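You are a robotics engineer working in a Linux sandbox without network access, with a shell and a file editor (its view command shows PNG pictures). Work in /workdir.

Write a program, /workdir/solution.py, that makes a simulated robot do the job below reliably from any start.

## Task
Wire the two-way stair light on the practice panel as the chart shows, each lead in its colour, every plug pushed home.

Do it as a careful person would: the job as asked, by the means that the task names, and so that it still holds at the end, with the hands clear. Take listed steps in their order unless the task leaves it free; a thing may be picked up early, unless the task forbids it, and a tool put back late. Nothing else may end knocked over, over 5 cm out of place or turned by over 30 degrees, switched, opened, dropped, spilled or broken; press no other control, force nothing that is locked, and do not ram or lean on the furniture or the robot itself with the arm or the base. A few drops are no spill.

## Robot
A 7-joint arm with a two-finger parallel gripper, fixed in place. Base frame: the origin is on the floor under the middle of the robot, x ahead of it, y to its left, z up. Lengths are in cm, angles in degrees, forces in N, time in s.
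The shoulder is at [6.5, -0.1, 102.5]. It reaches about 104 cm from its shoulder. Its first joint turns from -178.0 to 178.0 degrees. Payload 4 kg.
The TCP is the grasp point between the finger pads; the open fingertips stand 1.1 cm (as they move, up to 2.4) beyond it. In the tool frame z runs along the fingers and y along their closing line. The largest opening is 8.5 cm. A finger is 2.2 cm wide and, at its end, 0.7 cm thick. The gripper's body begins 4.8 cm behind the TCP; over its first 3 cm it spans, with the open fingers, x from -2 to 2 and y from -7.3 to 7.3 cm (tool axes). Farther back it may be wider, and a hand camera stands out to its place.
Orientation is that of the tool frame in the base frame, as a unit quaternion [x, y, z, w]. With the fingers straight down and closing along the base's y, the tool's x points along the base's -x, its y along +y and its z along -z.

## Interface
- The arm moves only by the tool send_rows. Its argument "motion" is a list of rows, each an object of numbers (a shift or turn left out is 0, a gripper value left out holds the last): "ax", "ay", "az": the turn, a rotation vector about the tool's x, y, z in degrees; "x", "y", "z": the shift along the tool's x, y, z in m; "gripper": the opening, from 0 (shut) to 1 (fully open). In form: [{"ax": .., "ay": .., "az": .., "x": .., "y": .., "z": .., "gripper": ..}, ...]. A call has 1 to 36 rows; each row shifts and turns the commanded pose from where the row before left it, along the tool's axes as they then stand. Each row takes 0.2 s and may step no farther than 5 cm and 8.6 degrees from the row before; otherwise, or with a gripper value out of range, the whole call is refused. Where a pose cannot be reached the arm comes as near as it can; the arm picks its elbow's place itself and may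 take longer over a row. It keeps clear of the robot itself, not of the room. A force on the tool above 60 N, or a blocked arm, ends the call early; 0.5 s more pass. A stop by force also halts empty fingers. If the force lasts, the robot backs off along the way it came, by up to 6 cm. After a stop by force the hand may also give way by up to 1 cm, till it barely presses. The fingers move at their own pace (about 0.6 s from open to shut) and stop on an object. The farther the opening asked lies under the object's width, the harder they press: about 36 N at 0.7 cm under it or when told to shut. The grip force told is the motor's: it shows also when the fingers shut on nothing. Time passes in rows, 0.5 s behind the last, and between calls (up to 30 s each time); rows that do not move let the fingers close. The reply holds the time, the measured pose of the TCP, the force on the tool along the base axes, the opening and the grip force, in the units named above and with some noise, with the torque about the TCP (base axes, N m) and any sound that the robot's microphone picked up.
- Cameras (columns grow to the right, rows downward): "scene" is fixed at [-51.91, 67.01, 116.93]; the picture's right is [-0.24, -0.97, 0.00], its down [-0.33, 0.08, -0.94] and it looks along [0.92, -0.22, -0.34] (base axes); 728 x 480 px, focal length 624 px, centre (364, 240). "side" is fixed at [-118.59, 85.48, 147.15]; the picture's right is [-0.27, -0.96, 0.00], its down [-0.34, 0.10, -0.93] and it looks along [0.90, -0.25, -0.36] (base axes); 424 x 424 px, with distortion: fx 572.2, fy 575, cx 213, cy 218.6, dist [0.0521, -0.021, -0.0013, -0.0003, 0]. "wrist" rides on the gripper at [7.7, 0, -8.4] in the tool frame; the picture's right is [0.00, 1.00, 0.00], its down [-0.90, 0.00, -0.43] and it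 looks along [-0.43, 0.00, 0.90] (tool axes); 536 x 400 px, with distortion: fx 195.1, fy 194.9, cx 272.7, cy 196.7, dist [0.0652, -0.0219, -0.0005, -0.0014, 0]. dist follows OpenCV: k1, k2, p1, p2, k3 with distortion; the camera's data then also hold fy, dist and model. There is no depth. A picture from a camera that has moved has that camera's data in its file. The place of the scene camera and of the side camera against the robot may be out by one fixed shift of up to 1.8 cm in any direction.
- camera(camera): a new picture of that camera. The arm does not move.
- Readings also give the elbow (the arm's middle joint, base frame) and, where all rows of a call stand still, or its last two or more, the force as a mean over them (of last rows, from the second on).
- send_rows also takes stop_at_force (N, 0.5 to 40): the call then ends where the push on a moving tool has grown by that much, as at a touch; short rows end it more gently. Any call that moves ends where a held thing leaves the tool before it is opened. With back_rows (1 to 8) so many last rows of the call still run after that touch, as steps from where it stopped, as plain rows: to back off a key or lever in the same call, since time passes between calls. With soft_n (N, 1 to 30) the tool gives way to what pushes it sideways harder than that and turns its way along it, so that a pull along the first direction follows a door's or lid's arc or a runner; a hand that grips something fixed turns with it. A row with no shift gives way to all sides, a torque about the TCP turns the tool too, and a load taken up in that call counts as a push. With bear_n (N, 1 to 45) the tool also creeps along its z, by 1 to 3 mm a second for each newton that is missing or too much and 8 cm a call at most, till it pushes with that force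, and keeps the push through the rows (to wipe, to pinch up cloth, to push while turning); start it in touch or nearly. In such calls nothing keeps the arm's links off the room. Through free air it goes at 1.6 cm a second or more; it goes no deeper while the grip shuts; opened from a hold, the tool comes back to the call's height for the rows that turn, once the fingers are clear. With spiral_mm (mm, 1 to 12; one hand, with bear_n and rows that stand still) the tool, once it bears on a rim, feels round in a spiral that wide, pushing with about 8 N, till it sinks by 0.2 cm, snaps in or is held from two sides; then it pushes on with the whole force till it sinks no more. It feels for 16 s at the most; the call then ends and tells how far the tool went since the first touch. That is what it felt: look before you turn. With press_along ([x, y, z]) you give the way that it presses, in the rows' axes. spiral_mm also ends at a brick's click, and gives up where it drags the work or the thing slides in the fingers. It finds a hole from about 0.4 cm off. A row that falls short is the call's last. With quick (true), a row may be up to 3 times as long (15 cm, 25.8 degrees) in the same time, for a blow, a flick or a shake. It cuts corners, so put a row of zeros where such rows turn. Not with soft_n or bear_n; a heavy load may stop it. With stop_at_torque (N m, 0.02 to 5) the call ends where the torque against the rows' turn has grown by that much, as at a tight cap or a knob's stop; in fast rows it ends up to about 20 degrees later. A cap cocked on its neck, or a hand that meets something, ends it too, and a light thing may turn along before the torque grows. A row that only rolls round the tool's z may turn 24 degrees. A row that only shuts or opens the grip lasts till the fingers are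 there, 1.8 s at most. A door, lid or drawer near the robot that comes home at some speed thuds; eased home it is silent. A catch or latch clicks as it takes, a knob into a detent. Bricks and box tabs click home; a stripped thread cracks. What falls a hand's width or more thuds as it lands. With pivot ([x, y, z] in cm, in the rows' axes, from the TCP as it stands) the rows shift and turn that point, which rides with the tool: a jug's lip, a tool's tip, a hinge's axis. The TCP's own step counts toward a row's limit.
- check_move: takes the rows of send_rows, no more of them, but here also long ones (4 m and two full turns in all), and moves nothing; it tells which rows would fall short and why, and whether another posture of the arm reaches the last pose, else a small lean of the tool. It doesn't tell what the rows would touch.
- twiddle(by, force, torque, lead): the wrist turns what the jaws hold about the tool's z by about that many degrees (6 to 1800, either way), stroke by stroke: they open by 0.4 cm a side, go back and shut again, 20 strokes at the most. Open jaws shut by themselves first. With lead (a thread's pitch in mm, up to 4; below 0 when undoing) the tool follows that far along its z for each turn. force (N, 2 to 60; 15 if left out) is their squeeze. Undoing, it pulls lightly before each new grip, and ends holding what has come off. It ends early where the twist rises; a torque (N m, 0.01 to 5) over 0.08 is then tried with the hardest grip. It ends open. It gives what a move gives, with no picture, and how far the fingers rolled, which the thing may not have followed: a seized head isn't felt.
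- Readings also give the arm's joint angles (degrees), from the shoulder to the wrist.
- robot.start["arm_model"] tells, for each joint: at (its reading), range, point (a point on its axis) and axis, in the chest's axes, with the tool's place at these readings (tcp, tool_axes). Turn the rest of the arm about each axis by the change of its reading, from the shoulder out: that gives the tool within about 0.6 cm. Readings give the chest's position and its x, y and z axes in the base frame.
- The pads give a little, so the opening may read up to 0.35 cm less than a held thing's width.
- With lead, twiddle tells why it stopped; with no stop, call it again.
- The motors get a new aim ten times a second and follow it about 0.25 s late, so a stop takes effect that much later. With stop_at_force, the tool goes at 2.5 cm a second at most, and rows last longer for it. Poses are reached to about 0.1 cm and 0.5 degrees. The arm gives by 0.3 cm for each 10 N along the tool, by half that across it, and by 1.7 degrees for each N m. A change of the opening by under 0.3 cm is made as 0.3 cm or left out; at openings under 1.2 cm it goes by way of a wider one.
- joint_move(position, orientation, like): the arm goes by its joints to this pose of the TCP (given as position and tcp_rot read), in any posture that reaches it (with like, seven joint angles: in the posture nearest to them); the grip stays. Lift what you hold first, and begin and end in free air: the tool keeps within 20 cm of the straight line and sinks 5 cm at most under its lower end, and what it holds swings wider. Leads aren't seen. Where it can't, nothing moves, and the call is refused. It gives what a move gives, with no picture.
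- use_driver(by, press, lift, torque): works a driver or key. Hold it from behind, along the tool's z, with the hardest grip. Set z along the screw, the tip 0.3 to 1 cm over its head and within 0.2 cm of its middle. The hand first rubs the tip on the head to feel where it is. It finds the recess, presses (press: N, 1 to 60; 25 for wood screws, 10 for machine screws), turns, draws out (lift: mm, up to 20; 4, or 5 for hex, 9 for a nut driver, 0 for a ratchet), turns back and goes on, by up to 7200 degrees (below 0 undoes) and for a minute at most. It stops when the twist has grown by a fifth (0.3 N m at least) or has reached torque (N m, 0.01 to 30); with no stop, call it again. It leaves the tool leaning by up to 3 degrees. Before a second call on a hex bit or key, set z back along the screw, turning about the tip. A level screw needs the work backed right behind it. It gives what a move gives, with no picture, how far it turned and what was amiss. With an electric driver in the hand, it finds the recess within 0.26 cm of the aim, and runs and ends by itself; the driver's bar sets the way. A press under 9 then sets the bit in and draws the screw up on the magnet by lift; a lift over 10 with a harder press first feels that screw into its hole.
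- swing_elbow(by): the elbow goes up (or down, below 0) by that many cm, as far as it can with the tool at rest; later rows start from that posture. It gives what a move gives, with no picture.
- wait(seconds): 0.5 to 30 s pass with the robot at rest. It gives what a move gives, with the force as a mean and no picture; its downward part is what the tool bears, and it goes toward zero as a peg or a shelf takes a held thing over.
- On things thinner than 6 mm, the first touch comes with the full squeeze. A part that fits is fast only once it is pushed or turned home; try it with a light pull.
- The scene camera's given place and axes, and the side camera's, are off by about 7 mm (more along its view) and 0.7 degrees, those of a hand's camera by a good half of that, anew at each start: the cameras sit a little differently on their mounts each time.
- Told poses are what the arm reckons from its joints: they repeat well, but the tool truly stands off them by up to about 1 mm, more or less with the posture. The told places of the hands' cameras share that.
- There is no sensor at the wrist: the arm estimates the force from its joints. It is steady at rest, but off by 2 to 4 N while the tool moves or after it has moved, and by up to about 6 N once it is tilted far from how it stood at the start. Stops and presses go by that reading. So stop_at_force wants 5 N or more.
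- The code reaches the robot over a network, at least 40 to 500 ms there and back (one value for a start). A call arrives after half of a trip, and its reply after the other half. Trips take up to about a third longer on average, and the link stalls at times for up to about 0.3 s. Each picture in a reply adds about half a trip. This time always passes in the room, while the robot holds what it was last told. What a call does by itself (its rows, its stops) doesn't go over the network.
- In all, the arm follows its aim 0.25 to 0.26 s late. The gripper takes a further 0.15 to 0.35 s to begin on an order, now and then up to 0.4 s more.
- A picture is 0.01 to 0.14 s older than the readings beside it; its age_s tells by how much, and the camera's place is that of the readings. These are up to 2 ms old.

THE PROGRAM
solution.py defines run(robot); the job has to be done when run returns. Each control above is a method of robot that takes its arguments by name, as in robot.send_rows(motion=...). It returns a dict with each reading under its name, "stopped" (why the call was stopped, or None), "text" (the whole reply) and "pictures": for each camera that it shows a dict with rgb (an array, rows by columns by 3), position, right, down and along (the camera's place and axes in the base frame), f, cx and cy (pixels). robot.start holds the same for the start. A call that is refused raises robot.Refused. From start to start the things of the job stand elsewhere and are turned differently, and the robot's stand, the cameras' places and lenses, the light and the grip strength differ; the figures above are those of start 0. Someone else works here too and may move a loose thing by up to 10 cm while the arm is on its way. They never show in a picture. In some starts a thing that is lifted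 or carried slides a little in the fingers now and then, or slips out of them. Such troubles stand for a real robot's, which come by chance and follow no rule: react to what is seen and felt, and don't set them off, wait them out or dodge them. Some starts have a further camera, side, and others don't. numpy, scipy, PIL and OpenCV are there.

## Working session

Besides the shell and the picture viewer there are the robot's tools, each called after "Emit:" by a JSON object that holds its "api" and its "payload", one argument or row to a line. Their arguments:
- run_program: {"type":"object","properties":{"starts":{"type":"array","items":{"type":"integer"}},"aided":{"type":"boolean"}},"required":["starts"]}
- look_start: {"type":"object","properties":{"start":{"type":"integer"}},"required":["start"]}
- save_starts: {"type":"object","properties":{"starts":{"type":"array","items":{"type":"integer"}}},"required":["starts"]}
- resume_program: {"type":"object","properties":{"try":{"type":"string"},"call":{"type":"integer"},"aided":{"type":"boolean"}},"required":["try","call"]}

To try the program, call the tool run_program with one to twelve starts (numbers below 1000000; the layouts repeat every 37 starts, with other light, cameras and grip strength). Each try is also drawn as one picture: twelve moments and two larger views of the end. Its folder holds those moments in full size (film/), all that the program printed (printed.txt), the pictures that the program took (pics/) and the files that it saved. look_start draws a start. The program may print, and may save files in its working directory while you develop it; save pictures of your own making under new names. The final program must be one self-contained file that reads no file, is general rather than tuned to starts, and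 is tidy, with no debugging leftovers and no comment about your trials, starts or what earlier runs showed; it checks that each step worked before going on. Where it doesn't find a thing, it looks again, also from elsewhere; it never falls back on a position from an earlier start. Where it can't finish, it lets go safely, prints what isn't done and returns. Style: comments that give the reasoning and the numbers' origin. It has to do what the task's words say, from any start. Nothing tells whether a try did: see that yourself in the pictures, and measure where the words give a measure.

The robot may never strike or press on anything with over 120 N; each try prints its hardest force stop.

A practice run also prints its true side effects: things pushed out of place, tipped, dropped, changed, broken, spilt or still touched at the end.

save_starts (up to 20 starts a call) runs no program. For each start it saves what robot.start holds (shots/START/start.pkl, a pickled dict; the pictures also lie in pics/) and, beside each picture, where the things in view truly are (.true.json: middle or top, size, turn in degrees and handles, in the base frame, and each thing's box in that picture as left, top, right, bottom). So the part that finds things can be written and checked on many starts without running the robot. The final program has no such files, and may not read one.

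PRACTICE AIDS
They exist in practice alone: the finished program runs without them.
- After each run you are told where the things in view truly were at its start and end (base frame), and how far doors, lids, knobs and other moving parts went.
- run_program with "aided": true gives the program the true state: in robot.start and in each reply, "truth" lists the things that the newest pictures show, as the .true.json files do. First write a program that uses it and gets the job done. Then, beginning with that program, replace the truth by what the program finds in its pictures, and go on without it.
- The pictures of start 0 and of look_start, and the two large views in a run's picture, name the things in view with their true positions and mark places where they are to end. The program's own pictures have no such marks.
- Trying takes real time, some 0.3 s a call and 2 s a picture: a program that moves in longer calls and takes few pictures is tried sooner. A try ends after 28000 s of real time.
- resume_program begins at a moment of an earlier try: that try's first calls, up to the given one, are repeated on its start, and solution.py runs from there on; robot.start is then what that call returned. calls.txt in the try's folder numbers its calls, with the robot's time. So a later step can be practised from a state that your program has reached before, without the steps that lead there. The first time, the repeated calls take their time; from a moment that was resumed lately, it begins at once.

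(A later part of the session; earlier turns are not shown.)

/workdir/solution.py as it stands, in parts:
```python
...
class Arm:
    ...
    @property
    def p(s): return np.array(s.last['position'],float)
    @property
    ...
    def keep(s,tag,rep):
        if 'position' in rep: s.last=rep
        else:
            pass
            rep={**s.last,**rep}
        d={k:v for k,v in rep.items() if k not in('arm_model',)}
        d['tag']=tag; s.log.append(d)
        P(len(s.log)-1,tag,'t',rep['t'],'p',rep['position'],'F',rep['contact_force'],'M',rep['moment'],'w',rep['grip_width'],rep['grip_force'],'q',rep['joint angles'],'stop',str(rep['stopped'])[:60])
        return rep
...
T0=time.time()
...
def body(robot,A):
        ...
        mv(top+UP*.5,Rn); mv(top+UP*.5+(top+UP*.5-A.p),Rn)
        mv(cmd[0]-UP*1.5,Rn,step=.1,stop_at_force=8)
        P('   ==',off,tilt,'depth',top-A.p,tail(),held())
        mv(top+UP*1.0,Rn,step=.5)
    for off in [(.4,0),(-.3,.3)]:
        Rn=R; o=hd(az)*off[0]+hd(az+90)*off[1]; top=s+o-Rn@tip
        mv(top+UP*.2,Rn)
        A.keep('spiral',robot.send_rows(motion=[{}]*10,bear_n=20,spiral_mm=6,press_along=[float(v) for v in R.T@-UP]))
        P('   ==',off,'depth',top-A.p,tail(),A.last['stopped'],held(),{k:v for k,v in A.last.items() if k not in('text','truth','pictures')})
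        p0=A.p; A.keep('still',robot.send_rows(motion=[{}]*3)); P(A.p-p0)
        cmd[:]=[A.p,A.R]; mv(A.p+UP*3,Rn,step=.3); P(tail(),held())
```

View /workdir/v/a.png

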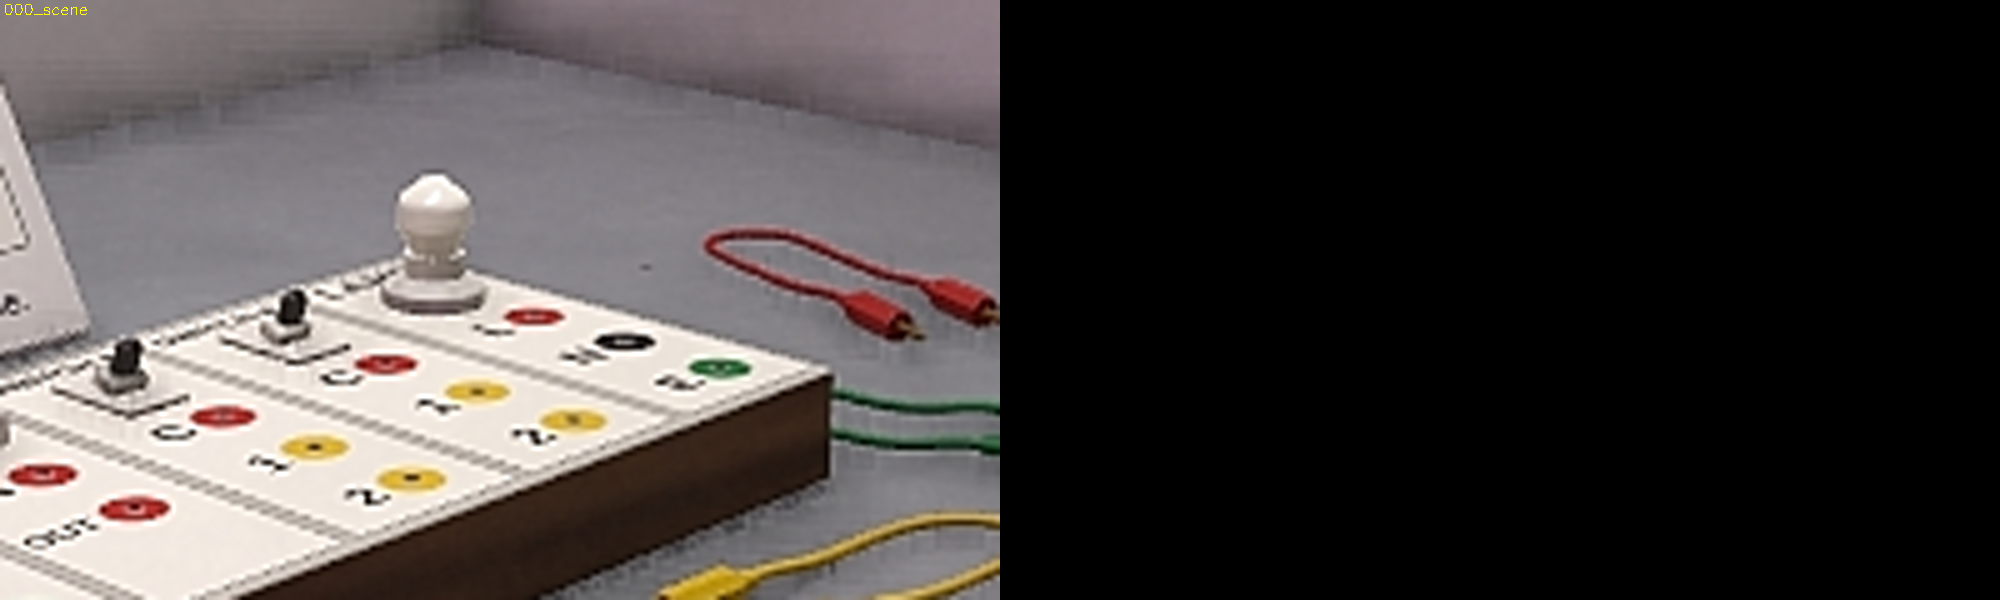

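```bash
mkdir -p /workdir/dev/src && cd /workdir/dev/src && cat > 10_head.py <<'E'
"""Wire the two-way stair light on the practice panel.

Lengths are in cm, angles in degrees. Once the panel is found, everything is reckoned in the
panel's frame: origin in socket 1 of switch A, x to the right, y to the back, z up.
"""
import itertools
from collections import namedtuple

import cv2
import numpy as np
from scipy.optimize import least_squares
from scipy.sparse.csgraph import dijkstra
from scipy.spatial import cKDTree
from scipy.spatial.transform import Rotation

UP = np.array([0.0, 0.0, 1.0])

# ---------------------------------------------------------------- the equipment
# All sizes were measured in calibrated pictures of the hand camera.
# Sockets: (column, row, colour); columns are 7.4 apart, rows 4.2.
SOCKETS = {
    "supply L": (0, 0, "red"), "fuse IN": (1, 0, "red"), "switch A C": (2, 0, "red"),
    "switch B C": (3, 0, "red"), "lamp L": (4, 0, "red"),
    "supply N": (0, 1, "black"), "fuse OUT": (1, 1, "red"), "switch A 1": (2, 1, "yellow"),
    "switch B 1": (3, 1, "yellow"), "lamp N": (4, 1, "black"),
    "supply E": (0, 2, "green"), "switch A 2": (2, 2, "yellow"),
    "switch B 2": (3, 2, "yellow"), "lamp E": (4, 2, "green"),
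}
STEPS = np.array([(column - 2, 1 - row, 0) for column, row, _ in SOCKETS.values()], float)
GRID = STEPS * [7.4, 4.2, 0]
GRID_COLOURS = np.array([colour for _, _, colour in SOCKETS.values()])
PLACE = dict(zip(SOCKETS, GRID))
COLOURS = ("red", "yellow", "green", "black")
DISC = 1.05                                   # radius of a socket's coloured disc
TABLE = -4.0                                  # the panel is 4 high
PANEL = np.array([[-19.3, -6.95, TABLE], [17.4, 12.8, 0.0]])
# Fuse, two toggles and lamp, as spheres (x, y, z, radius).
FITTINGS = np.array([
    [-9.6, 8.4, 0.3, 1.5], [-7.2, 8.4, 0.3, 1.5], [-1.0, 8.1, 1.0, 1.3], [6.4, 8.1, 1.0, 1.3],
    [13.8, 8.2, -0.6, 2.2], [13.8, 8.2, 2.0, 1.3], [13.8, 8.2, 3.8, 1.5]])
# The chart is an A3 sheet that leans back; its drawing repeats the socket grid a little larger.
CHART_SIZE, CHART_LEAN = (42.2, 30.1), 30.5
CHART_DOTS = STEPS[:, :2] * [8.02, 4.68] + [1.0, 10.8]

# A plug along its axis, from its middle: pin tip, front and rear of the body, end of the sleeve.
TIP, FRONT, REAR, SLEEVE = 2.8, 1.2, -1.8, -2.8
BODY_R, CORD_R = 0.71, 0.2                    # the body is a hexagon, 1.3 across its flats

OPEN = 2.8        # working opening: 0.7 of room beside a plug, and clear of its twin 4 away
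FINGER_END, FINGER_HALF = 2.4, 1.1            # nearly shut fingers, from the robot's data


def unit(v):
    return v / np.linalg.norm(v, axis=-1, keepdims=True)


def level(heading):
    """The horizontal direction with this heading."""
    return np.array([np.cos(np.radians(heading)), np.sin(np.radians(heading)), 0.0])


def heading_of(v):
    return np.degrees(np.arctan2(v[1], v[0]))


def wrap(angle):
    return (angle + 180) % 360 - 180


def turn(axes, angles):
    return Rotation.from_euler(axes, angles, degrees=True).as_matrix()


def angle_between(a, b):
    return np.degrees(np.arccos(np.clip(np.sum(a * b, -1), -1, 1)))


def hand_boxes(opening):
    """The hand as boxes (low and high corner) in the tool frame, from its outline in pictures."""
    h = opening / 2
    paired = [(1.1, h, h + 0.7, 1.4, FINGER_END), (1.1, h, h + 1.35, -1.8, 1.4),
              (1.4, h, h + 3.1, -3.3, -1.8), (1.95, h - 0.2, h + 4.0, -5.0, -3.3)]
    boxes = [[(-x, y0, z0), (x, y1, z1)] for x, a, b, z0, z1 in paired
             for y0, y1 in ((a, b), (-b, -a))]
    boxes += [[(-1.95, -6.5, -8.6), (1.95, 6.5, -5.0)],        # knuckles
              [(-1.4, -4.3, -10.5), (1.4, 4.3, -8.6)],         # palm
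              [(-5.5, -1.7, -12.4), (-3.0, 1.7, -8.5)],        # connector
              [(-3.8, -3.8, -24.0), (3.8, 3.8, -10.4)],        # motor and flange
              [(3.7, -1.3, -13.0), (9.9, 1.3, -8.5)],          # hand camera
              [(3.5, -4.8, -17.0), (7.9, 4.8, -14.0)],         # the arm's own camera
              [(-5.5, -5.5, -35.5), (5.5, 5.5, -24.0)]]        # wrist
    return np.array(boxes)


def box_corners(boxes):
    pick = np.array(list(itertools.product((0, 1), repeat=3)))
    return boxes[:, pick, np.arange(3)]


def box_distance(points, low, high):
    """Signed distance of points from a box."""
    beyond = np.maximum(low - points, points - high)
    outside = np.maximum(beyond, 0)
    return np.sqrt(np.sum(outside * outside, -1)) + np.minimum(beyond.max(-1), 0)


E
cat > 20_arm.py <<'E'
# ---------------------------------------------------------------- the arm
Pose = namedtuple("Pose", "p R")
DOWN = np.diag([1.0, -1.0, -1.0])             # fingers down, camera toward heading 0
CAMERA = np.array([7.7, 0.0, -8.4])           # in the tool frame
# Shoulder, link lengths and joint ranges, from the robot's arm model.
SHOULDER = np.array([6.0, 0.0, 102.5])
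UPPER_ARM, FOREARM, HAND = 42.1, 31.45, 30.95
LIMITS = np.array([175.0, 126.0, 175.0, 145.0, 175.0, 117.0, 175.0])


class Trouble(Exception):
    """A step did not come out as planned."""


def orient(angles):
    """Tool axes from heading (of the camera's side), roll, and lean (toward the camera's side)."""
    return turn("ZXY", np.asarray(angles, float) * [1, 1, -1]) @ DOWN


def angles_of(R):
    return Rotation.from_matrix(R @ DOWN).as_euler("ZXY", degrees=True) * [1, 1, -1]


def postures(p, R):
    """Best joint angles for tool poses (base frame) and their margin to the joints' ends.

    The joints' small offsets are left out, which costs a degree or two; the robot's own
    check_move has the last word.
    """
    swing = np.radians(np.arange(-60, 61, 15))[:, None, None]
    reach = p - HAND * R[..., 2] - SHOULDER
    length = np.linalg.norm(reach, axis=-1, keepdims=True)
    along = reach / length
    over = unit(UP - along * along[:, 2:] + 1e-9)
    near = (UPPER_ARM ** 2 - FOREARM ** 2 + length ** 2) / (2 * length)
    out = np.sqrt(np.maximum(UPPER_ARM ** 2 - near ** 2, 1e-4))
    elbow = near * along + out * (np.cos(swing) * over + np.sin(swing) * np.cross(along, over))
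    upper, fore = unit(elbow), unit(reach - elbow)
    hinge = unit(np.cross(upper, fore))
    q1 = np.arctan2(upper[..., 1], upper[..., 0])
    side = np.stack([-np.sin(q1), np.cos(q1), 0 * q1], -1)

    def about(a, b, axis):
        return np.arctan2(np.sum(np.cross(a, b) * axis, -1), np.sum(a * b, -1))

    options = []
    for flip in (1, -1):
        wrist = flip * unit(np.cross(fore, R[..., 2]) + 1e-9)
        options.append(np.degrees(np.stack([
            q1, np.arccos(upper[..., 2]), -about(side, hinge, upper), about(upper, fore, hinge),
            -about(hinge, wrist, fore), about(fore, R[..., 2], wrist),
            -about(wrist, -R[..., 1], R[..., 2])], -1)))
    q = np.concatenate(options)
    margin = np.minimum((LIMITS - abs(q)).min(-1), q[..., 3] - 10)
    margin = np.where(np.tile(elbow[..., 2], (2, 1)) > -2, margin, -90)
    comfort = np.minimum(margin, 20) - 3 * abs(np.tile(swing[:, 0], (2, 1))) - 0.02 * abs(q[..., 4])
    best = comfort.argmax(0), np.arange(len(p))
    return q[best], margin[best]


class Arm:
    """Moves the tool in the work frame and keeps track of the pose last commanded."""

    def __init__(self, robot):
        self.robot = robot
        self.origin, self.axes = np.zeros(3), np.eye(3)
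        self.reading = robot.start
        self.heard = ""
        self.adopt_measured()

    def set_frame(self, origin, heading):
        p, R = self.to_base(*self.aim)
        self.origin, self.axes = origin, turn("Z", heading)
        self.aim = Pose((p - origin) @ self.axes, self.axes.T @ R)
        self.heading = self.unwound(angles_of(self.aim.R)[0], self.aim.p)

    def to_base(self, p, R):
        return self.origin + p @ self.axes.T, self.axes @ R

    @property
    def pose(self):
        R = Rotation.from_quat(self.reading["tcp_rot"]).as_matrix()
        return Pose((self.reading["position"] - self.origin) @ self.axes, self.axes.T @ R)

    @property
    def opening(self):
        return self.reading["grip_width"]

    @property
    def shoulder(self):
        return (SHOULDER - self.origin) @ self.axes

    def adopt_measured(self):
        self.aim = self.pose
        self.heading = self.unwound(angles_of(self.aim.R)[0], self.aim.p)

    def unwound(self, heading, p):
        """The last joint's two ends meet where the camera faces the robot: count from opposite."""
        outward = heading_of(p - self.shoulder)
        return outward + wrap(heading - outward)

    def margin(self, p, R):
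        """How far (degrees) the joints stay from their ends at these poses."""
        return postures(*self.to_base(np.reshape(p, (-1, 3)), np.reshape(R, (-1, 3, 3))))[1]

    def route(self, waypoints, pivot=np.zeros(3), step=3.5, start=None):
        """Poses, a row apart, that take the point `pivot` of the tool straight through waypoints."""
        here = self.aim if start is None else start
        a = angles_of(here.R)
        a[0] = (self.heading + wrap(a[0] - self.heading) if start is None
                else self.unwound(a[0], here.p))
        at, poses = here.p + here.R @ pivot, []
        for p, R in waypoints:
            b, to = angles_of(R), p + R @ pivot
            small_turn = a[0] + wrap(b[0] - a[0])
            b[0] = small_turn if abs(small_turn - a[0]) < 20 else self.unwound(b[0], p)
            turning = np.hypot(abs(b[0] - a[0]) + abs(b[1] - a[1]), b[2] - a[2])
            swept = np.linalg.norm(to - at) + np.radians(turning) * np.linalg.norm(pivot)
            n = int(np.ceil(max(swept / step, turning / 7.5, 1e-6)))
            share = np.arange(1, n + 1)[:, None] / n
            poses += [Pose(q - S @ pivot, S)
                      for q, S in zip(at + share * (to - at), orient(a + share * (b - a)))]
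            a, at = b, to
        return poses

    def rows(self, poses):
        rows = []
        for a, b in zip([self.aim] + poses, poses):
            shift = a.R.T @ (b.p - a.p) / 100
            spin = Rotation.from_matrix(a.R.T @ b.R).as_rotvec(degrees=True)
            rows.append(dict(zip(("x", "y", "z", "ax", "ay", "az"), map(float, (*shift, *spin)))))
        return rows

    def can_follow(self, poses):
        stride = -(-len(poses) // 35)
        rows = self.rows(poses[stride - 1:-1:stride] + poses[-1:])
        try:
            return "would fall short" not in self.robot.check_move(motion=rows)
        except self.robot.Refused:
            return False

    def note(self, reply):
        self.reading = reply
        self.heard += " ".join(line for line in reply["text"].splitlines() if "heard" in line)

    def follow(self, poses, **options):
        """Run through poses; tell why the robot stopped early, if it did."""
        for first in range(0, len(poses), 36):
            part = poses[first:first + 36]
            self.note(self.robot.send_rows(motion=self.rows(part), **options))
            stopped = self.reading["stopped"]
            if stopped or np.linalg.norm(self.pose.p - part[-1].p) > 0.6:
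                part = [pose for pose in part[:1 + int(np.argmin(
                    [np.linalg.norm(pose.p - self.pose.p) + np.linalg.norm(pose.R - self.pose.R)
                     for pose in part]))]] + [self.pose]
                stopped = stopped or "fell short"
            for pose in part:
                self.heading += wrap(angles_of(pose.R)[0] - self.heading)
            self.aim = part[-1]
            if stopped:
                return stopped
        return None

    def move(self, waypoints, pivot=np.zeros(3), step=3.5):
        stopped = self.follow(self.route(waypoints, pivot, step))
        if stopped:
            raise Trouble("the arm was stopped: " + stopped)

    def shifted(self, shift):
        return Pose(self.aim.p + shift, self.aim.R)

    def grip(self, opening):
        self.note(self.robot.send_rows(motion=[{"gripper": opening / 8.5}]))

    def change_posture(self, pose):
        """Go by the joints to a pose in free air, into the posture with most room to move on."""
        p, R = self.to_base(*pose)
        like = postures(p[None], R[None])[0][0]
        try:
            self.note(self.robot.joint_move(
                position=p.tolist(), orientation=Rotation.from_matrix(R).as_quat().tolist(),
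                like=like.tolist()))
        except self.robot.Refused:
            return False
        self.adopt_measured()
        return not self.reading["stopped"]

    def looking(self, target, heading, elevation, distance):
        """The pose whose camera sees target a little above the fingers in its picture."""
        R = orient([heading, 0, 100 - elevation])
        back = UP * np.sin(np.radians(elevation)) - level(heading) * np.cos(np.radians(elevation))
        return Pose(target + distance * back - R @ CAMERA, R)


E
cat > 30_view.py <<'E'
# ---------------------------------------------------------------- pictures
class View:
    """One picture with its camera."""

    def __init__(self, picture, tool=None, opening=OPEN):
        self.rgb = picture["rgb"]
        self.focal = np.array([picture["f"], picture.get("fy", picture["f"])])
        self.centre = np.array([picture["cx"], picture["cy"]])
        self.dist = np.array(picture.get("dist", np.zeros(5)), float)
        axes = np.stack([picture["right"], picture["down"], picture["along"]], 1)
        self.told = Pose(np.array(picture["position"], float), Rotation.from_matrix(axes).as_matrix())
        self.p, self.R = self.told
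        self.tool, self.opening = tool, opening

    def place(self, mount, origin, axes):
        """Put the camera in the work frame, with its mount's error (shift, turn) taken out."""
        p, R = self.told
        self.p = (p + R @ mount[:3] - origin) @ axes
        self.R = axes.T @ R @ Rotation.from_rotvec(mount[3:], degrees=True).as_matrix()
        return self

    def project(self, points):
        local = (points - self.p) @ self.R
        depth = np.maximum(local[..., 2], 1e-3)
        x, y = local[..., 0] / depth, local[..., 1] / depth
        k1, k2, p1, p2, _ = self.dist
        r2 = np.minimum(x * x + y * y, 3.2)    # the lens formula folds back beyond the corners
        gain = 1 + r2 * (k1 + k2 * r2)
        xy = np.clip(x * y, -2, 2)
        u = x * gain + 2 * p1 * xy + p2 * (r2 + 2 * np.minimum(x * x, r2))
        v = y * gain + 2 * p2 * xy + p1 * (r2 + 2 * np.minimum(y * y, r2))
        return np.stack([u, v], -1) * self.focal + self.centre

    def rays(self, pixels):
        flat = cv2.undistortPoints(((pixels - self.centre) / self.focal).reshape(-1, 1, 2),
                                   np.eye(3), self.dist).reshape(-1, 2)
        return unit(np.c_[flat, np.ones(len(flat))]) @ self.R.T

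    def sample(self, image, points, outside=0.0):
        """The image's values where points show."""
        uv = np.clip(self.project(points), -9, 9999).astype(np.float32).reshape(-1, 2)
        padded = np.pad(uv, ((0, -len(uv) % 1024), (0, 0))).reshape(-1, 1024, 2)
        values = cv2.remap(image, padded, None, cv2.INTER_LINEAR, borderValue=outside)
        return values.reshape(-1, *image.shape[2:])[:len(uv)].reshape(
            points.shape[:-1] + image.shape[2:])


def coloured_spots(view):
    """Middles and colours of the compact red, yellow and green spots in a picture."""
    image = cv2.GaussianBlur(view.rgb.astype(np.float32), (0, 0), 0.7)
    light = image.sum(2)
    white = np.median(image[light >= np.percentile(light, 97)], 0)
    r, g, b = (image / white).transpose(2, 0, 1)
    masks = {"red": (r - np.maximum(g, b) > 0.25 * r + 0.05) & (g - b < 0.4 * (r - b)),
             "yellow": (g - b > 0.22 * g + 0.04) & (r > 0.9 * g) & (g - b > 0.4 * (r - b)),
             "green": g - np.maximum(r, b) > 0.12 * g + 0.02}
    pixels, colours = [], []
    for colour, mask in masks.items():
        mask = cv2.morphologyEx(mask.astype(np.uint8), cv2.MORPH_CLOSE, np.ones((3, 3)))
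        _, _, stats, middles = cv2.connectedComponentsWithStats(mask)
        for (_, _, width, height, area), middle in zip(stats[1:], middles[1:]):
            if 6 <= area < 900 and area > 0.4 * width * height:
                pixels.append(middle)
                colours.append(colour)
    return np.array(pixels).reshape(-1, 2), np.array(colours)


Match = namedtuple("Match", "score origin heading sockets pixels")


def match_panel(view):
    """Find the socket grid in one picture (base frame).

    Seen on any level plane under the camera the grid keeps its shape, and its scale tells the
    panel's height. The chart's copy of it leans, so it is distorted and does not match.
    """
    best = Match(0, None, None, None, None)
    pixels, colours = coloured_spots(view)
    if len(pixels) < 6:
        return best
    rays = view.rays(pixels)
    below = rays[:, 2] < -0.1
    pixels, colours, rays = pixels[below], colours[below], rays[below]
    spots = (rays[:, 0] + 1j * rays[:, 1]) / -rays[:, 2]
    grid = GRID[:, 0] + 1j * GRID[:, 1]
    same = GRID_COLOURS[:, None] == colours
    for a, b in itertools.combinations(range(len(grid)), 2):
        i, j = np.nonzero(same[a][:, None] & same[b] & ~np.eye(len(spots), dtype=bool))
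        if abs(grid[a] - grid[b]) < 8 or not len(i):
            continue
        scale = (grid[b] - grid[a]) / (spots[j] - spots[i])
        seen = grid[a] + scale[:, None] * (spots - spots[i][:, None])
        miss = np.where(same, abs(seen[:, None] - grid[:, None]), 9)
        at_table_height = abs(view.p[2] - abs(scale) - 80) < 35
        scores = np.exp(-(miss.min(2) / 0.7) ** 2).sum(1) * at_table_height
        k = scores.argmax()
        if scores[k] > best.score:
            offset = (spots[i[k]] - grid[a] / scale[k]) * abs(scale[k])
            found = miss[k].min(1) < 0.7
            best = Match(scores[k], view.p + [offset.real, offset.imag, -abs(scale[k])],
                         -np.degrees(np.angle(scale[k])), np.nonzero(found)[0],
                         pixels[miss[k].argmin(1)[found]])
    return best


def disc_middles(view):
    """Indices and exact pixels of the sockets whose discs show whole, from their rims."""
    darkest = cv2.GaussianBlur(view.rgb.min(2).astype(np.float32), (0, 0), 0.6)
    spokes = np.array([level(a) for a in np.arange(0, 360, 10)])
    radii = np.linspace(0.55, 1.55, 34)
    model = np.c_[np.ones(len(spokes)), spokes[:, :2]]
    indices, middles = [], []
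    for index, middle in enumerate(GRID.copy()):
        for _ in range(3):
            values = view.sample(darkest, middle + spokes[:, None] * radii[:, None])
            rise = np.gradient(values, axis=1)
            near = abs(np.arange(len(radii)) - rise.argmax(1)[:, None]) < 7
            weight = np.maximum(rise - rise.max(1, keepdims=True) / 2, 0) * near + 1e-9
            rim = weight @ radii / weight.sum(1)
            trust = np.ones(len(spokes))
            for _ in range(5):
                fit = np.linalg.lstsq(model * trust[:, None], rim * trust, rcond=None)[0]
                miss = abs(model @ fit - rim)
                trust = 1 / (1 + (miss / 0.05) ** 2)
            middle[:2] += np.clip(fit[1:], -0.4, 0.4)
        contrast = np.median(values[:, -6] - values[:, 3]) / (np.median(values[:, -6]) + 1)
        if abs(fit[0] - DISC) < 0.08 and np.mean(miss < 0.06) > 0.75 and contrast > 0.3:
            indices.append(index)
            middles.append(middle)
    return np.array(indices, int), view.project(np.array(middles).reshape(-1, 3))


def calibrate(views, origin, heading):
    """Fit the hand camera's mount error and the panel's place to the sockets in all views."""
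    def settle(x):
        for view in views:
            view.place(x[:6], x[6:9], turn("Z", x[9]))

    def misses(x, seen):
        settle(x)
        # The mount is told to be off by some 4 mm and 0.4 degrees.
        return np.concatenate([(view.project(GRID[which]) - pixels).ravel()
                               for view, (which, pixels) in zip(views, seen) if len(which)]
                              + [x[:6] * 0.3])

    matches = [match_panel(view.place(np.zeros(6), np.zeros(3), np.eye(3))) for view in views]
    seen = [(m.sockets, m.pixels) if m.score > 7 else ([], []) for m in matches]
    x = np.r_[np.zeros(6), origin, heading]
    for _ in range(3):
        if sum(len(which) > 5 for which, _ in seen) < 3:
            raise Trouble("the hand camera does not see the sockets")
        x = least_squares(misses, x, args=(seen,), loss="soft_l1", f_scale=0.4).x
        error = np.median(abs(misses(x, seen)))
        seen = [disc_middles(view) for view in views]
    if error > 0.5:
        raise Trouble("the views of the sockets do not agree")
    return x[:6], x[6:9], x[9]


E
cd ..; cat > rec.py <<'E'


# ================= development harness =================
import pickle, time, traceback
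np.set_printoptions(precision=2, suppress=True, linewidth=200)
OUT=open('out.txt','w'); T0=time.time()
def P(*a): print(*a,file=OUT,flush=True)
class Rec:
    def __init__(s,robot):
        s._r=robot; s.start=robot.start; s.Refused=robot.Refused; s.n=0; s.f=open('rec.pkl','wb'); s.dump('start',{},robot.start); s.truth=robot.start.get('truth')
    def dump(s,name,kw,rep):
        r=dict(rep)
        if r.get('pictures'): r['pictures']={c:{**p,'rgb':cv2.imencode('.png',p['rgb'])[1]} for c,p in r['pictures'].items()}
        pickle.dump((name,kw,r),s.f); s.f.flush()
    def __getattr__(s,name):
        def call(**kw):
            s.n+=1
            try: rep=getattr(s._r,name)(**kw)
            except s.Refused as e:
                P('  #%d'%s.n,name,'REFUSED',e); s.dump(name,kw,{'refused':str(e)}); raise
            s.dump(name,kw,rep); s.truth=rep.get('truth',s.truth)
            if 'position' in rep:
                extra=[l for l in rep['text'].splitlines() if 'heard' in l or 'since the' in l]
                P('  #%d'%s.n,name[:5],len(kw.get('motion',[])),{k:v for k,v in kw.items() if k in('bear_n','stop_at_force')} or '','t',rep['t'],'p',rep['position'],'F',rep['contact_force'],'w',rep['grip_width'],'q',[round(v) for v in rep['joint angles']],*extra,(rep['stopped'] or '')[:90])
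            elif name=='check_move': P('  #%d'%s.n,'check',rep['text'][:200])
            else: P('  #%d'%s.n,name,kw,'real %.0f'%(time.time()-T0))
            return rep
        return call
E
cat > e5.py <<'E'
def run(robot):
    robot=Rec(robot); arm=Arm(robot)
    ms=[match_panel(View(p)) for p in robot.start['pictures'].values()]
    P([(m.score,m.origin,m.heading) for m in ms])
    m=max(ms,key=lambda m:m.score)
    arm.set_frame(m.origin,m.heading)
    arm.move([arm.shifted(UP*max(0,28-arm.aim.p[2]))])
    arm.grip(OPEN)
    arm.change_posture(Pose(np.array([0,-10,28.]),orient([90,0,10])))
    views=[]
    for t,h,e,d in [((-1,0,0),90,75,30),((-22,0,-4),60,65,34),((-36,0,-4),115,70,34),((-8,0,0),135,50,30),((6,0,0),45,50,30),((20,0,-4),120,65,34),((34,0,-4),65,70,34),((-1,-8,-4),90,75,31)]:
        pose=arm.looking(np.array(t,float),h,e,d); P(pose.p,arm.margin(*pose),postures(*arm.to_base(pose.p[None],pose.R[None]))[0])
        r=arm.route([pose]); arm.can_follow(r); arm.follow(r)
        views.append(View(robot.camera(camera='wrist')['pictures']['wrist'],arm.to_base(*arm.pose),arm.opening))
    mount,o,h=calibrate(views,m.origin,m.heading)
    P('CAL',mount,o,h)
    pickle.dump(([v.__dict__|{'told':tuple(v.told)} for v in views],mount,o,h),open('views.pkl','wb'))
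E
cat src/*.py rec.py e5.py > ../solution.py
```

```text
(no output)
```

Emit:
{"api": "run_program", "payload": {
  "starts": [5,6,9,13,17,26]
}}

```text
start 5: the program ran to its end; ended at 37 s after 27 calls; force stops 0; side effects: none; picture: runs/008_start5/film.png
truly, at the start (base frame, cm): red patch lead middle [25.0, 62.1, 74.3]; red patch plug middle [16.2, 60.9, 74.6], turned -69.0 degrees; red patch plug middle [17.7, 57.2, 74.6], turned -69.0 degrees; red patch lead middle [22.9, 82.1, 74.3]; red patch plug middle [17.0, 75.5, 74.6], turned -29.0 degrees; red patch plug middle [20.5, 73.6, 74.6], turned -29.0 degrees; red patch lead middle [73.9, 21.2, 74.3]; red patch plug middle [66.5, 16.4, 74.6], turned -44.0 degrees; red patch plug middle [69.4, 13.6, 74.6], turned -44.0 degrees; yellow patch lead middle [24.9, 43.7, 74.3]; yellow patch plug middle [28.6, 36.2, 74.6], turned 40.0 degrees; yellow patch plug middle [31.6, 38.8, 74.6], turned 40.0 degrees; yellow patch lead middle [51.2, 15.2, 74.3]; yellow patch plug middle [48.2, 22.9, 74.6], turned -145.0 degrees; yellow patch plug middle [44.9, 20.7, 74.6], turned -145.0 degrees; black patch lead middle [35.2, 64.8, 74.3]
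truly, at the end (base frame, cm): red patch lead middle [25.0, 62.1, 74.3]; red patch plug middle [16.2, 60.9, 74.6], turned -69.0 degrees; red patch plug middle [17.7, 57.2, 74.6], turned -69.0 degrees; red patch lead middle [22.9, 82.1, 74.3]; red patch plug middle [17.0, 75.5, 74.6], turned -29.0 degrees; red patch plug middle [20.5, 73.6, 74.6], turned -29.0 degrees; red patch lead middle [73.9, 21.2, 74.3]; red patch plug middle [66.5, 16.4, 74.6], turned -44.0 degrees; red patch plug middle [69.4, 13.6, 74.6], turned -44.0 degrees; yellow patch lead middle [24.9, 43.7, 74.3]; yellow patch plug middle [28.6, 36.2, 74.6], turned 40.0 degrees; yellow patch plug middle [31.6, 38.8, 74.6], turned 40.0 degrees; yellow patch lead middle [51.2, 15.2, 74.3]; yellow patch plug middle [48.2, 22.9, 74.6], turned -145.0 degrees; yellow patch plug middle [44.9, 20.7, 74.6], turned -145.0 degrees; black patch lead middle [35.2, 64.8, 74.3]

start 6: the program ran to its end; ended at 40 s after 27 calls; force stops 0; side effects: none; picture: runs/008_start6/film.png
truly, at the start (base frame, cm): red patch lead middle [53.1, 25.0, 74.3]; red patch plug middle [46.3, 30.7, 74.6], turned -117.0 degrees; red patch plug middle [44.5, 27.1, 74.6], turned -117.0 degrees; red patch lead middle [44.8, 39.8, 74.3]; red patch plug middle [36.0, 38.9, 74.6], turned -71.0 degrees; red patch plug middle [37.3, 35.1, 74.6], turned -71.0 degrees; red patch lead middle [51.8, -38.8, 74.3]; red patch plug middle [42.9, -39.1, 74.6], turned -70.0 degrees; red patch plug middle [44.2, -42.9, 74.6], turned -70.0 degrees; yellow patch lead middle [37.3, 9.2, 74.3]; yellow patch plug middle [35.9, 1.0, 74.6], turned 4.0 degrees; yellow patch plug middle [39.9, 1.3, 74.6], turned 4.0 degrees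; yellow patch lead middle [43.0, -18.7, 74.3]; yellow patch plug middle [41.2, -10.4, 74.6], turned -145.0 degrees; yellow patch plug middle [37.9, -12.7, 74.6], turned -145.0 degrees; black patch lead middle [61.1, 18.2, 74.3]
truly, at the end (base frame, cm): red patch lead middle [53.1, 25.0, 74.3]; red patch plug middle [46.3, 30.7, 74.6], turned -117.0 degrees; red patch plug middle [44.5, 27.1, 74.6], turned -117.0 degrees; red patch lead middle [44.8, 39.8, 74.3]; red patch plug middle [36.0, 38.9, 74.6], turned -71.0 degrees; red patch plug middle [37.3, 35.1, 74.6], turned -71.0 degrees; red patch lead middle [51.8, -38.8, 74.3]; red patch plug middle [42.9, -39.1, 74.6], turned -70.0 degrees; red patch plug middle [44.2, -42.9, 74.6], turned -70.0 degrees; yellow patch lead middle [37.3, 9.2, 74.3]; yellow patch plug middle [35.9, 1.0, 74.6], turned 4.0 degrees; yellow patch plug middle [39.9, 1.3, 74.6], turned 4.0 degrees; yellow patch lead middle [43.0, -18.7, 74.3]; yellow patch plug middle [41.2, -10.4, 74.6], turned -145.0 degrees; yellow patch plug middle [37.9, -12.7, 74.6], turned -145.0 degrees; black patch lead middle [61.1, 18.2, 74.3]

start 9: the program ran to its end; ended at 44 s after 27 calls; force stops 0; side effects: none; picture: runs/008_start9/film.png
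truly, at the start (base frame, cm): red patch lead middle [23.3, 54.8, 74.4]; red patch plug middle [19.9, 47.0, 74.7], turned -10.0 degrees; red patch plug middle [22.9, 45.8, 74.6], turned -13.0 degrees; red patch lead middle [17.9, 56.6, 74.6]; red patch plug middle [9.8, 58.2, 74.9], turned 71.0 degrees; red patch plug middle [9.5, 55.9, 74.7], turned 101.0 degrees; red patch lead middle [79.3, 8.9, 74.3]; red patch plug middle [71.3, 5.3, 74.6], turned -54.0 degrees; red patch plug middle [73.2, 2.6, 74.6], turned -57.0 degrees; yellow patch lead middle [27.9, 24.1, 74.3]; yellow patch plug middle [31.3, 16.6, 74.6], turned 39.0 degrees; yellow patch plug middle [34.5, 19.1, 74.6], turned 39.0 degrees; yellow patch lead middle [47.2, 8.2, 74.3]; yellow patch plug middle [41.9, 14.6, 74.6], turned -126.0 degrees; yellow patch plug middle [39.5, 11.4, 74.6], turned -126.0 degrees; black patch lead middle [29.4, 42.4, 74.3]
truly, at the end (base frame, cm): red patch lead middle [23.3, 54.8, 74.4]; red patch plug middle [19.9, 47.0, 74.7], turned -10.0 degrees; red patch plug middle [22.9, 45.8, 74.6], turned -13.0 degrees; red patch lead middle [17.9, 56.6, 74.6]; red patch plug middle [9.8, 58.2, 74.9], turned 71.0 degrees; red patch plug middle [9.5, 55.9, 74.7], turned 101.0 degrees; red patch lead middle [79.3, 8.9, 74.3]; red patch plug middle [71.3, 5.3, 74.6], turned -54.0 degrees; red patch plug middle [73.2, 2.6, 74.6], turned -57.0 degrees; yellow patch lead middle [27.9, 24.1, 74.3]; yellow patch plug middle [31.3, 16.6, 74.6], turned 39.0 degrees; yellow patch plug middle [34.5, 19.1, 74.6], turned 39.0 degrees; yellow patch lead middle [47.2, 8.2, 74.3]; yellow patch plug middle [41.9, 14.6, 74.6], turned -126.0 degrees; yellow patch plug middle [39.5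, 11.4, 74.6], turned -126.0 degrees; black patch lead middle [29.4, 42.4, 74.3]

start 13: the program ran to its end; ended at 36 s after 27 calls; force stops 0; side effects: none; picture: runs/008_start13/film.png
truly, at the start (base frame, cm): red patch lead middle [26.4, 67.4, 74.3]; red patch plug middle [17.6, 66.7, 74.6], turned -72.0 degrees; red patch plug middle [18.8, 62.9, 74.6], turned -72.0 degrees; red patch lead middle [12.4, 64.0, 74.3]; red patch plug middle [6.3, 57.8, 74.6], turned -34.0 degrees; red patch plug middle [9.6, 55.6, 74.6], turned -34.0 degrees; red patch lead middle [79.6, 20.4, 74.3]; red patch plug middle [70.8, 21.1, 74.6], turned -81.0 degrees; red patch plug middle [71.4, 17.1, 74.6], turned -81.0 degrees; yellow patch lead middle [19.7, 38.1, 74.3]; yellow patch plug middle [25.2, 31.9, 74.6], turned 55.0 degrees; yellow patch plug middle [27.5, 35.2, 74.6], turned 55.0 degrees; yellow patch lead middle [40.8, 24.9, 74.3]; yellow patch plug middle [34.9, 30.7, 74.6], turned -121.0 degrees; yellow patch plug middle [32.9, 27.3, 74.6], turned -121.0 degrees; black patch lead middle [20.7, 61.6, 74.7]
truly, at the end (base frame, cm): red patch lead middle [26.4, 67.4, 74.3]; red patch plug middle [17.6, 66.7, 74.6], turned -72.0 degrees; red patch plug middle [18.8, 62.9, 74.6], turned -72.0 degrees; red patch lead middle [12.4, 64.0, 74.3]; red patch plug middle [6.3, 57.8, 74.6], turned -34.0 degrees; red patch plug middle [9.6, 55.6, 74.6], turned -34.0 degrees; red patch lead middle [79.6, 20.4, 74.3]; red patch plug middle [70.8, 21.1, 74.6], turned -81.0 degrees; red patch plug middle [71.4, 17.1, 74.6], turned -81.0 degrees; yellow patch lead middle [19.7, 38.1, 74.3]; yellow patch plug middle [25.2, 31.9, 74.6],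 turned 55.0 degrees; yellow patch plug middle [27.5, 35.2, 74.6], turned 55.0 degrees; yellow patch lead middle [40.8, 24.9, 74.3]; yellow patch plug middle [34.9, 30.7, 74.6], turned -121.0 degrees; yellow patch plug middle [32.9, 27.3, 74.6], turned -121.0 degrees; black patch lead middle [20.7, 61.6, 74.7]

start 17: the program ran to its end; ended at 33 s after 27 calls; force stops 0; side effects: none; picture: runs/008_start17/film.png
truly, at the start (base frame, cm): red patch lead middle [38.9, 57.9, 74.3]; red patch plug middle [31.0, 53.9, 74.6], turned -50.0 degrees; red patch plug middle [33.6, 50.8, 74.6], turned -50.0 degrees; red patch lead middle [23.8, 64.2, 74.3]; red patch plug middle [15.1, 62.7, 74.6], turned -67.0 degrees; red patch plug middle [16.6, 59.0, 74.6], turned -67.0 degrees; red patch lead middle [84.4, 12.9, 74.3]; red patch plug middle [76.6, 8.8, 74.6], turned -49.0 degrees; red patch plug middle [79.2, 5.8, 74.6], turned -49.0 degrees; yellow patch lead middle [32.0, 42.6, 74.3]; yellow patch plug middle [32.8, 34.7, 74.6], turned 12.0 degrees; yellow patch plug middle [36.7, 35.5, 74.6], turned 12.0 degrees; yellow patch lead middle [50.1, 16.4, 74.3]; yellow patch plug middle [44.8, 22.9, 74.6], turned -127.0 degrees; yellow patch plug middle [42.4, 19.7, 74.6], turned -127.0 degrees; black patch lead middle [34.2, 54.0, 74.8]
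truly, at the end (base frame, cm): red patch lead middle [38.9, 57.9, 74.3]; red patch plug middle [31.0, 53.9, 74.6], turned -50.0 degrees; red patch plug middle [33.6, 50.8, 74.6], turned -50.0 degrees; red patch lead middle [23.8, 64.2, 74.3]; red patch plug middle [15.1, 62.7, 74.6], turned -67.0 degrees; red patch plug middle [16.6, 59.0, 74.6], turned -67.0 degrees; red patch lead middle [84.4, 12.9, 74.3]; red patch plug middle [76.6, 8.8, 74.6], turned -49.0 degrees; red patch plug middle [79.2, 5.8, 74.6], turned -49.0 degrees; yellow patch lead middle [32.0, 42.6, 74.3]; yellow patch plug middle [32.8, 34.7, 74.6], turned 12.0 degrees; yellow patch plug middle [36.7, 35.5, 74.6], turned 12.0 degrees; yellow patch lead middle [50.1, 16.4, 74.3]; yellow patch plug middle [44.8, 22.9, 74.6], turned -127.0 degrees; yellow patch plug middle [42.4, 19.7, 74.6], turned -127.0 degrees; black patch lead middle [34.2, 54.0, 74.8]

start 26: the program ran to its end; ended at 35 s after 27 calls; force stops 0; side effects: none; picture: runs/008_start26/film.png
truly, at the start (base frame, cm): red patch lead middle [22.5, 63.5, 74.3]; red patch plug middle [15.4, 58.3, 74.6], turned -41.0 degrees; red patch plug middle [18.4, 55.6, 74.6], turned -41.0 degrees; red patch lead middle [13.4, 74.7, 74.3]; red patch plug middle [8.9, 67.1, 74.6], turned -18.0 degrees; red patch plug middle [12.7, 65.9, 74.6], turned -18.0 degrees; red patch lead middle [71.8, 10.9, 74.4]; red patch plug middle [65.2, 5.1, 74.6], turned -34.0 degrees; red patch plug middle [70.4, 1.7, 74.7], turned -18.0 degrees; yellow patch lead middle [19.3, 40.3, 74.3]; yellow patch plug middle [21.7, 32.3, 74.6], turned 31.0 degrees; yellow patch plug middle [25.2, 34.4, 74.6], turned 31.0 degrees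; yellow patch lead middle [46.1, 11.1, 74.3]; yellow patch plug middle [41.2, 18.1, 74.6], turned -121.0 degrees; yellow patch plug middle [39.2, 14.6, 74.6], turned -121.0 degrees; black patch lead middle [20.1, 51.3, 74.3]
truly, at the end (base frame, cm): red patch lead middle [22.5, 63.5, 74.3]; red patch plug middle [15.4, 58.3, 74.6], turned -41.0 degrees; red patch plug middle [18.4, 55.6, 74.6], turned -41.0 degrees; red patch lead middle [13.4, 74.7, 74.3]; red patch plug middle [8.9, 67.1, 74.6], turned -18.0 degrees; red patch plug middle [12.7, 65.9, 74.6], turned -18.0 degrees; red patch lead middle [71.8, 10.9, 74.4]; red patch plug middle [65.2, 5.1, 74.6], turned -34.0 degrees; red patch plug middle [70.4, 1.7, 74.7], turned -18.0 degrees; yellow patch lead middle [19.3, 40.3, 74.3]; yellow patch plug middle [21.7, 32.3, 74.6], turned 31.0 degrees; yellow patch plug middle [25.2, 34.4, 74.6], turned 31.0 degrees; yellow patch lead middle [46.1, 11.1, 74.3]; yellow patch plug middle [41.2, 18.1, 74.6], turned -121.0 degrees; yellow patch plug middle [39.2, 14.6, 74.6], turned -121.0 degrees; black patch lead middle [20.1, 51.3, 74.3]
```

```bash
cd /workdir; for R in $(ls -d runs/* | tail -6); do echo $R; grep -h -e CAL -e short -e REFUS $R/out.txt; tail -3 $R/printed.txt; done; cut -c1-170 $R/out.txt | head -24
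```

```text
runs/008_start13
  #16 check would fall short: row 3, 4, 5, 6, 7, 8, 9, 10, 11, 12 (row 3: joint 4 at its end (1 is at the shoulder); short by 0.9 cm and 7.0 degrees; another posture of the arm reaches the last pose)
CAL [ 0.49  0.17 -0.35  0.33  0.02 -0.38] [41.   40.26 78.03] -45.02883857226189
runs/008_start17
  #16 check would fall short: row 6, 7, 8, 9, 10, 11, 12 (row 6: joint 4 at its end (1 is at the shoulder); short by 0.7 cm and 6.0 degrees; another posture of the arm reaches the last pose)
CAL [-0.07 -0.1  -0.33  0.3  -0.1   0.52] [51.67 36.73 78.07] -44.997186040190684
runs/008_start26
  #13 check would fall short: row 6, 7 (row 6: joint 4 at its end (1 is at the shoulder); short by 3.2 cm and 3.0 degrees; another posture of the arm reaches the last pose)
  #16 check would fall short: row 1, 2, 3, 4, 5, 6, 7, 8, 9 (row 1: joint 4 at its end (1 is at the shoulder); short by 0.7 cm and 6.0 degrees; another posture of the arm reaches the last pose)
  #25 check would fall short: row 9 (row 9: the arm would meet the robot's body; short by 0.6 cm and 0.0 degrees; another posture of the arm reaches the last pose)
CAL [-0.05 -0.16 -0.05 -0.68  0.09  0.3 ] [41.06 33.22 78.01] -45.07401417733819
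runs/008_start5
CAL [-0.28  0.03  0.13 -0.07  0.11  0.02] [48.15 40.27 77.98] -45.06909120791264
runs/008_start6
  #13 check would fall short: row 5, 6 (row 5: joint 4 at its end (1 is at the shoulder); short by 2.2 cm and 2.0 degrees; another posture of the arm reaches the last pose)
  #16 check would fall short: row 1, 2, 3, 4, 5, 6, 7, 8, 9, 10, 11 (row 1: joint 4 at its end (1 is at the shoulder); short by 0.9 cm and 6.0 degrees; another posture of the arm reaches the last pose)
CAL [-0.01  0.29  0.57  0.08  0.34 -0.18] [52.49 -5.53 77.98] -89.96561178659495
runs/008_start9
  #16 check would fall short: row 5, 6, 7, 8, 9, 10, 11, 12 (row 5: joint 4 at its end (1 is at the shoulder); short by 0.9 cm and 8.0 degrees; another posture of the arm reaches the last pose)
CAL [ 0.02  0.25 -0.09 -0.19  0.11  0.14] [48.11 26.22 77.91] -44.99457077985503
[(np.float64(11.909345871902858), array([49.76, 27.9 , 79.21]), np.float64(-44.65665108046767)), (np.float64(11.972007143907316), array([47.68, 26.04, 77.71]), np.float64
  #1 send_ 1  t 1.1 p [45.84, 3.91, 110.36] F [-0.1, 0.0, 0.0] w 8.5 q [-43, 35, -88, 81, 35, 96, 140] 
  #2 send_ 1  t 3.0 p [45.84, 3.91, 110.36] F [0.0, 0.0, -0.1] w 2.77 q [-43, 35, -88, 81, 35, 96, 140] 
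  #3 joint 0  t 10.0 p [40.63, 18.94, 105.69] F [-0.5, 0.4, -0.4] w 2.77 q [23, 6, -4, 100, -3, 65, 20] 
[ -1.   -11.19  18.11] [16.58] [[ 21.87   2.7    0.   128.42 -21.28  27.3   40.32]]
  #4 check every row is in reach
  #5 send_ 3  t 12.2 p [39.06, 18.79, 95.88] F [0.8, 1.0, -1.0] w 2.77 q [18, 3, -4, 128, -21, 27, 40] 
  #6 camera {'camera': 'wrist'} real 7
[-29.93 -13.73  15.52] [23.49] [[ 100.94   18.07   -0.    121.51   48.86   49.43 -121.64]]
  #7 check every row is in reach
  #8 send_ 9  t 18.2 p [16.96, 37.52, 93.26] F [2.3, -0.1, -0.1] w 2.77 q [88, 19, -15, 121, 53, 53, -125] 
  #9 camera {'camera': 'wrist'} real 11
[-30.04 -12.78  16.82] [11.91] [[ 75.52   4.29  -0.   133.09  12.18  13.02 -16.6 ]]
  #10 check every row is in reach
  #11 send_ 8  t 22.8 p [17.47, 38.34, 94.56] F [2.8, 0.4, -0.5] w 2.77 q [37, 7, -41, 132, 32, 15, -36] 
  #12 camera {'camera': 'wrist'} real 13
[  4.59 -12.59  11.68] [24.31] [[-15.22  33.82   0.   119.86 -57.76  60.89 150.69]]
  #13 check every row is in reach
  #14 send_ 11  t 28.1 p [41.96, 13.97, 89.48] F [1.9, 0.7, 0.0] w 2.77 q [-61, 74, -86, 119, 38, 42, 54] 
  #15 camera {'camera': 'wrist'} real 16
[ -6.59 -12.59  11.68] [-2.07] [[ 78.51  25.56  -0.   147.07 -84.7  -48.92   9.6 ]]
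  #16 check would fall short: row 5, 6, 7, 8, 9, 10, 11, 12 (row 5: joint 4 at its end (1 is at the shoulder); short by 0.9 cm and 8.0 degrees; another posture of the arm
  #17 send_ 12  t 32.1 p [39.48, 16.39, 89.42] F [2.5, 0.4, -1.1] w 2.77 q [-54, 43, -62, 145, 41, -13, 27] 
  #18 camera {'camera': 'wrist'} real 19
```

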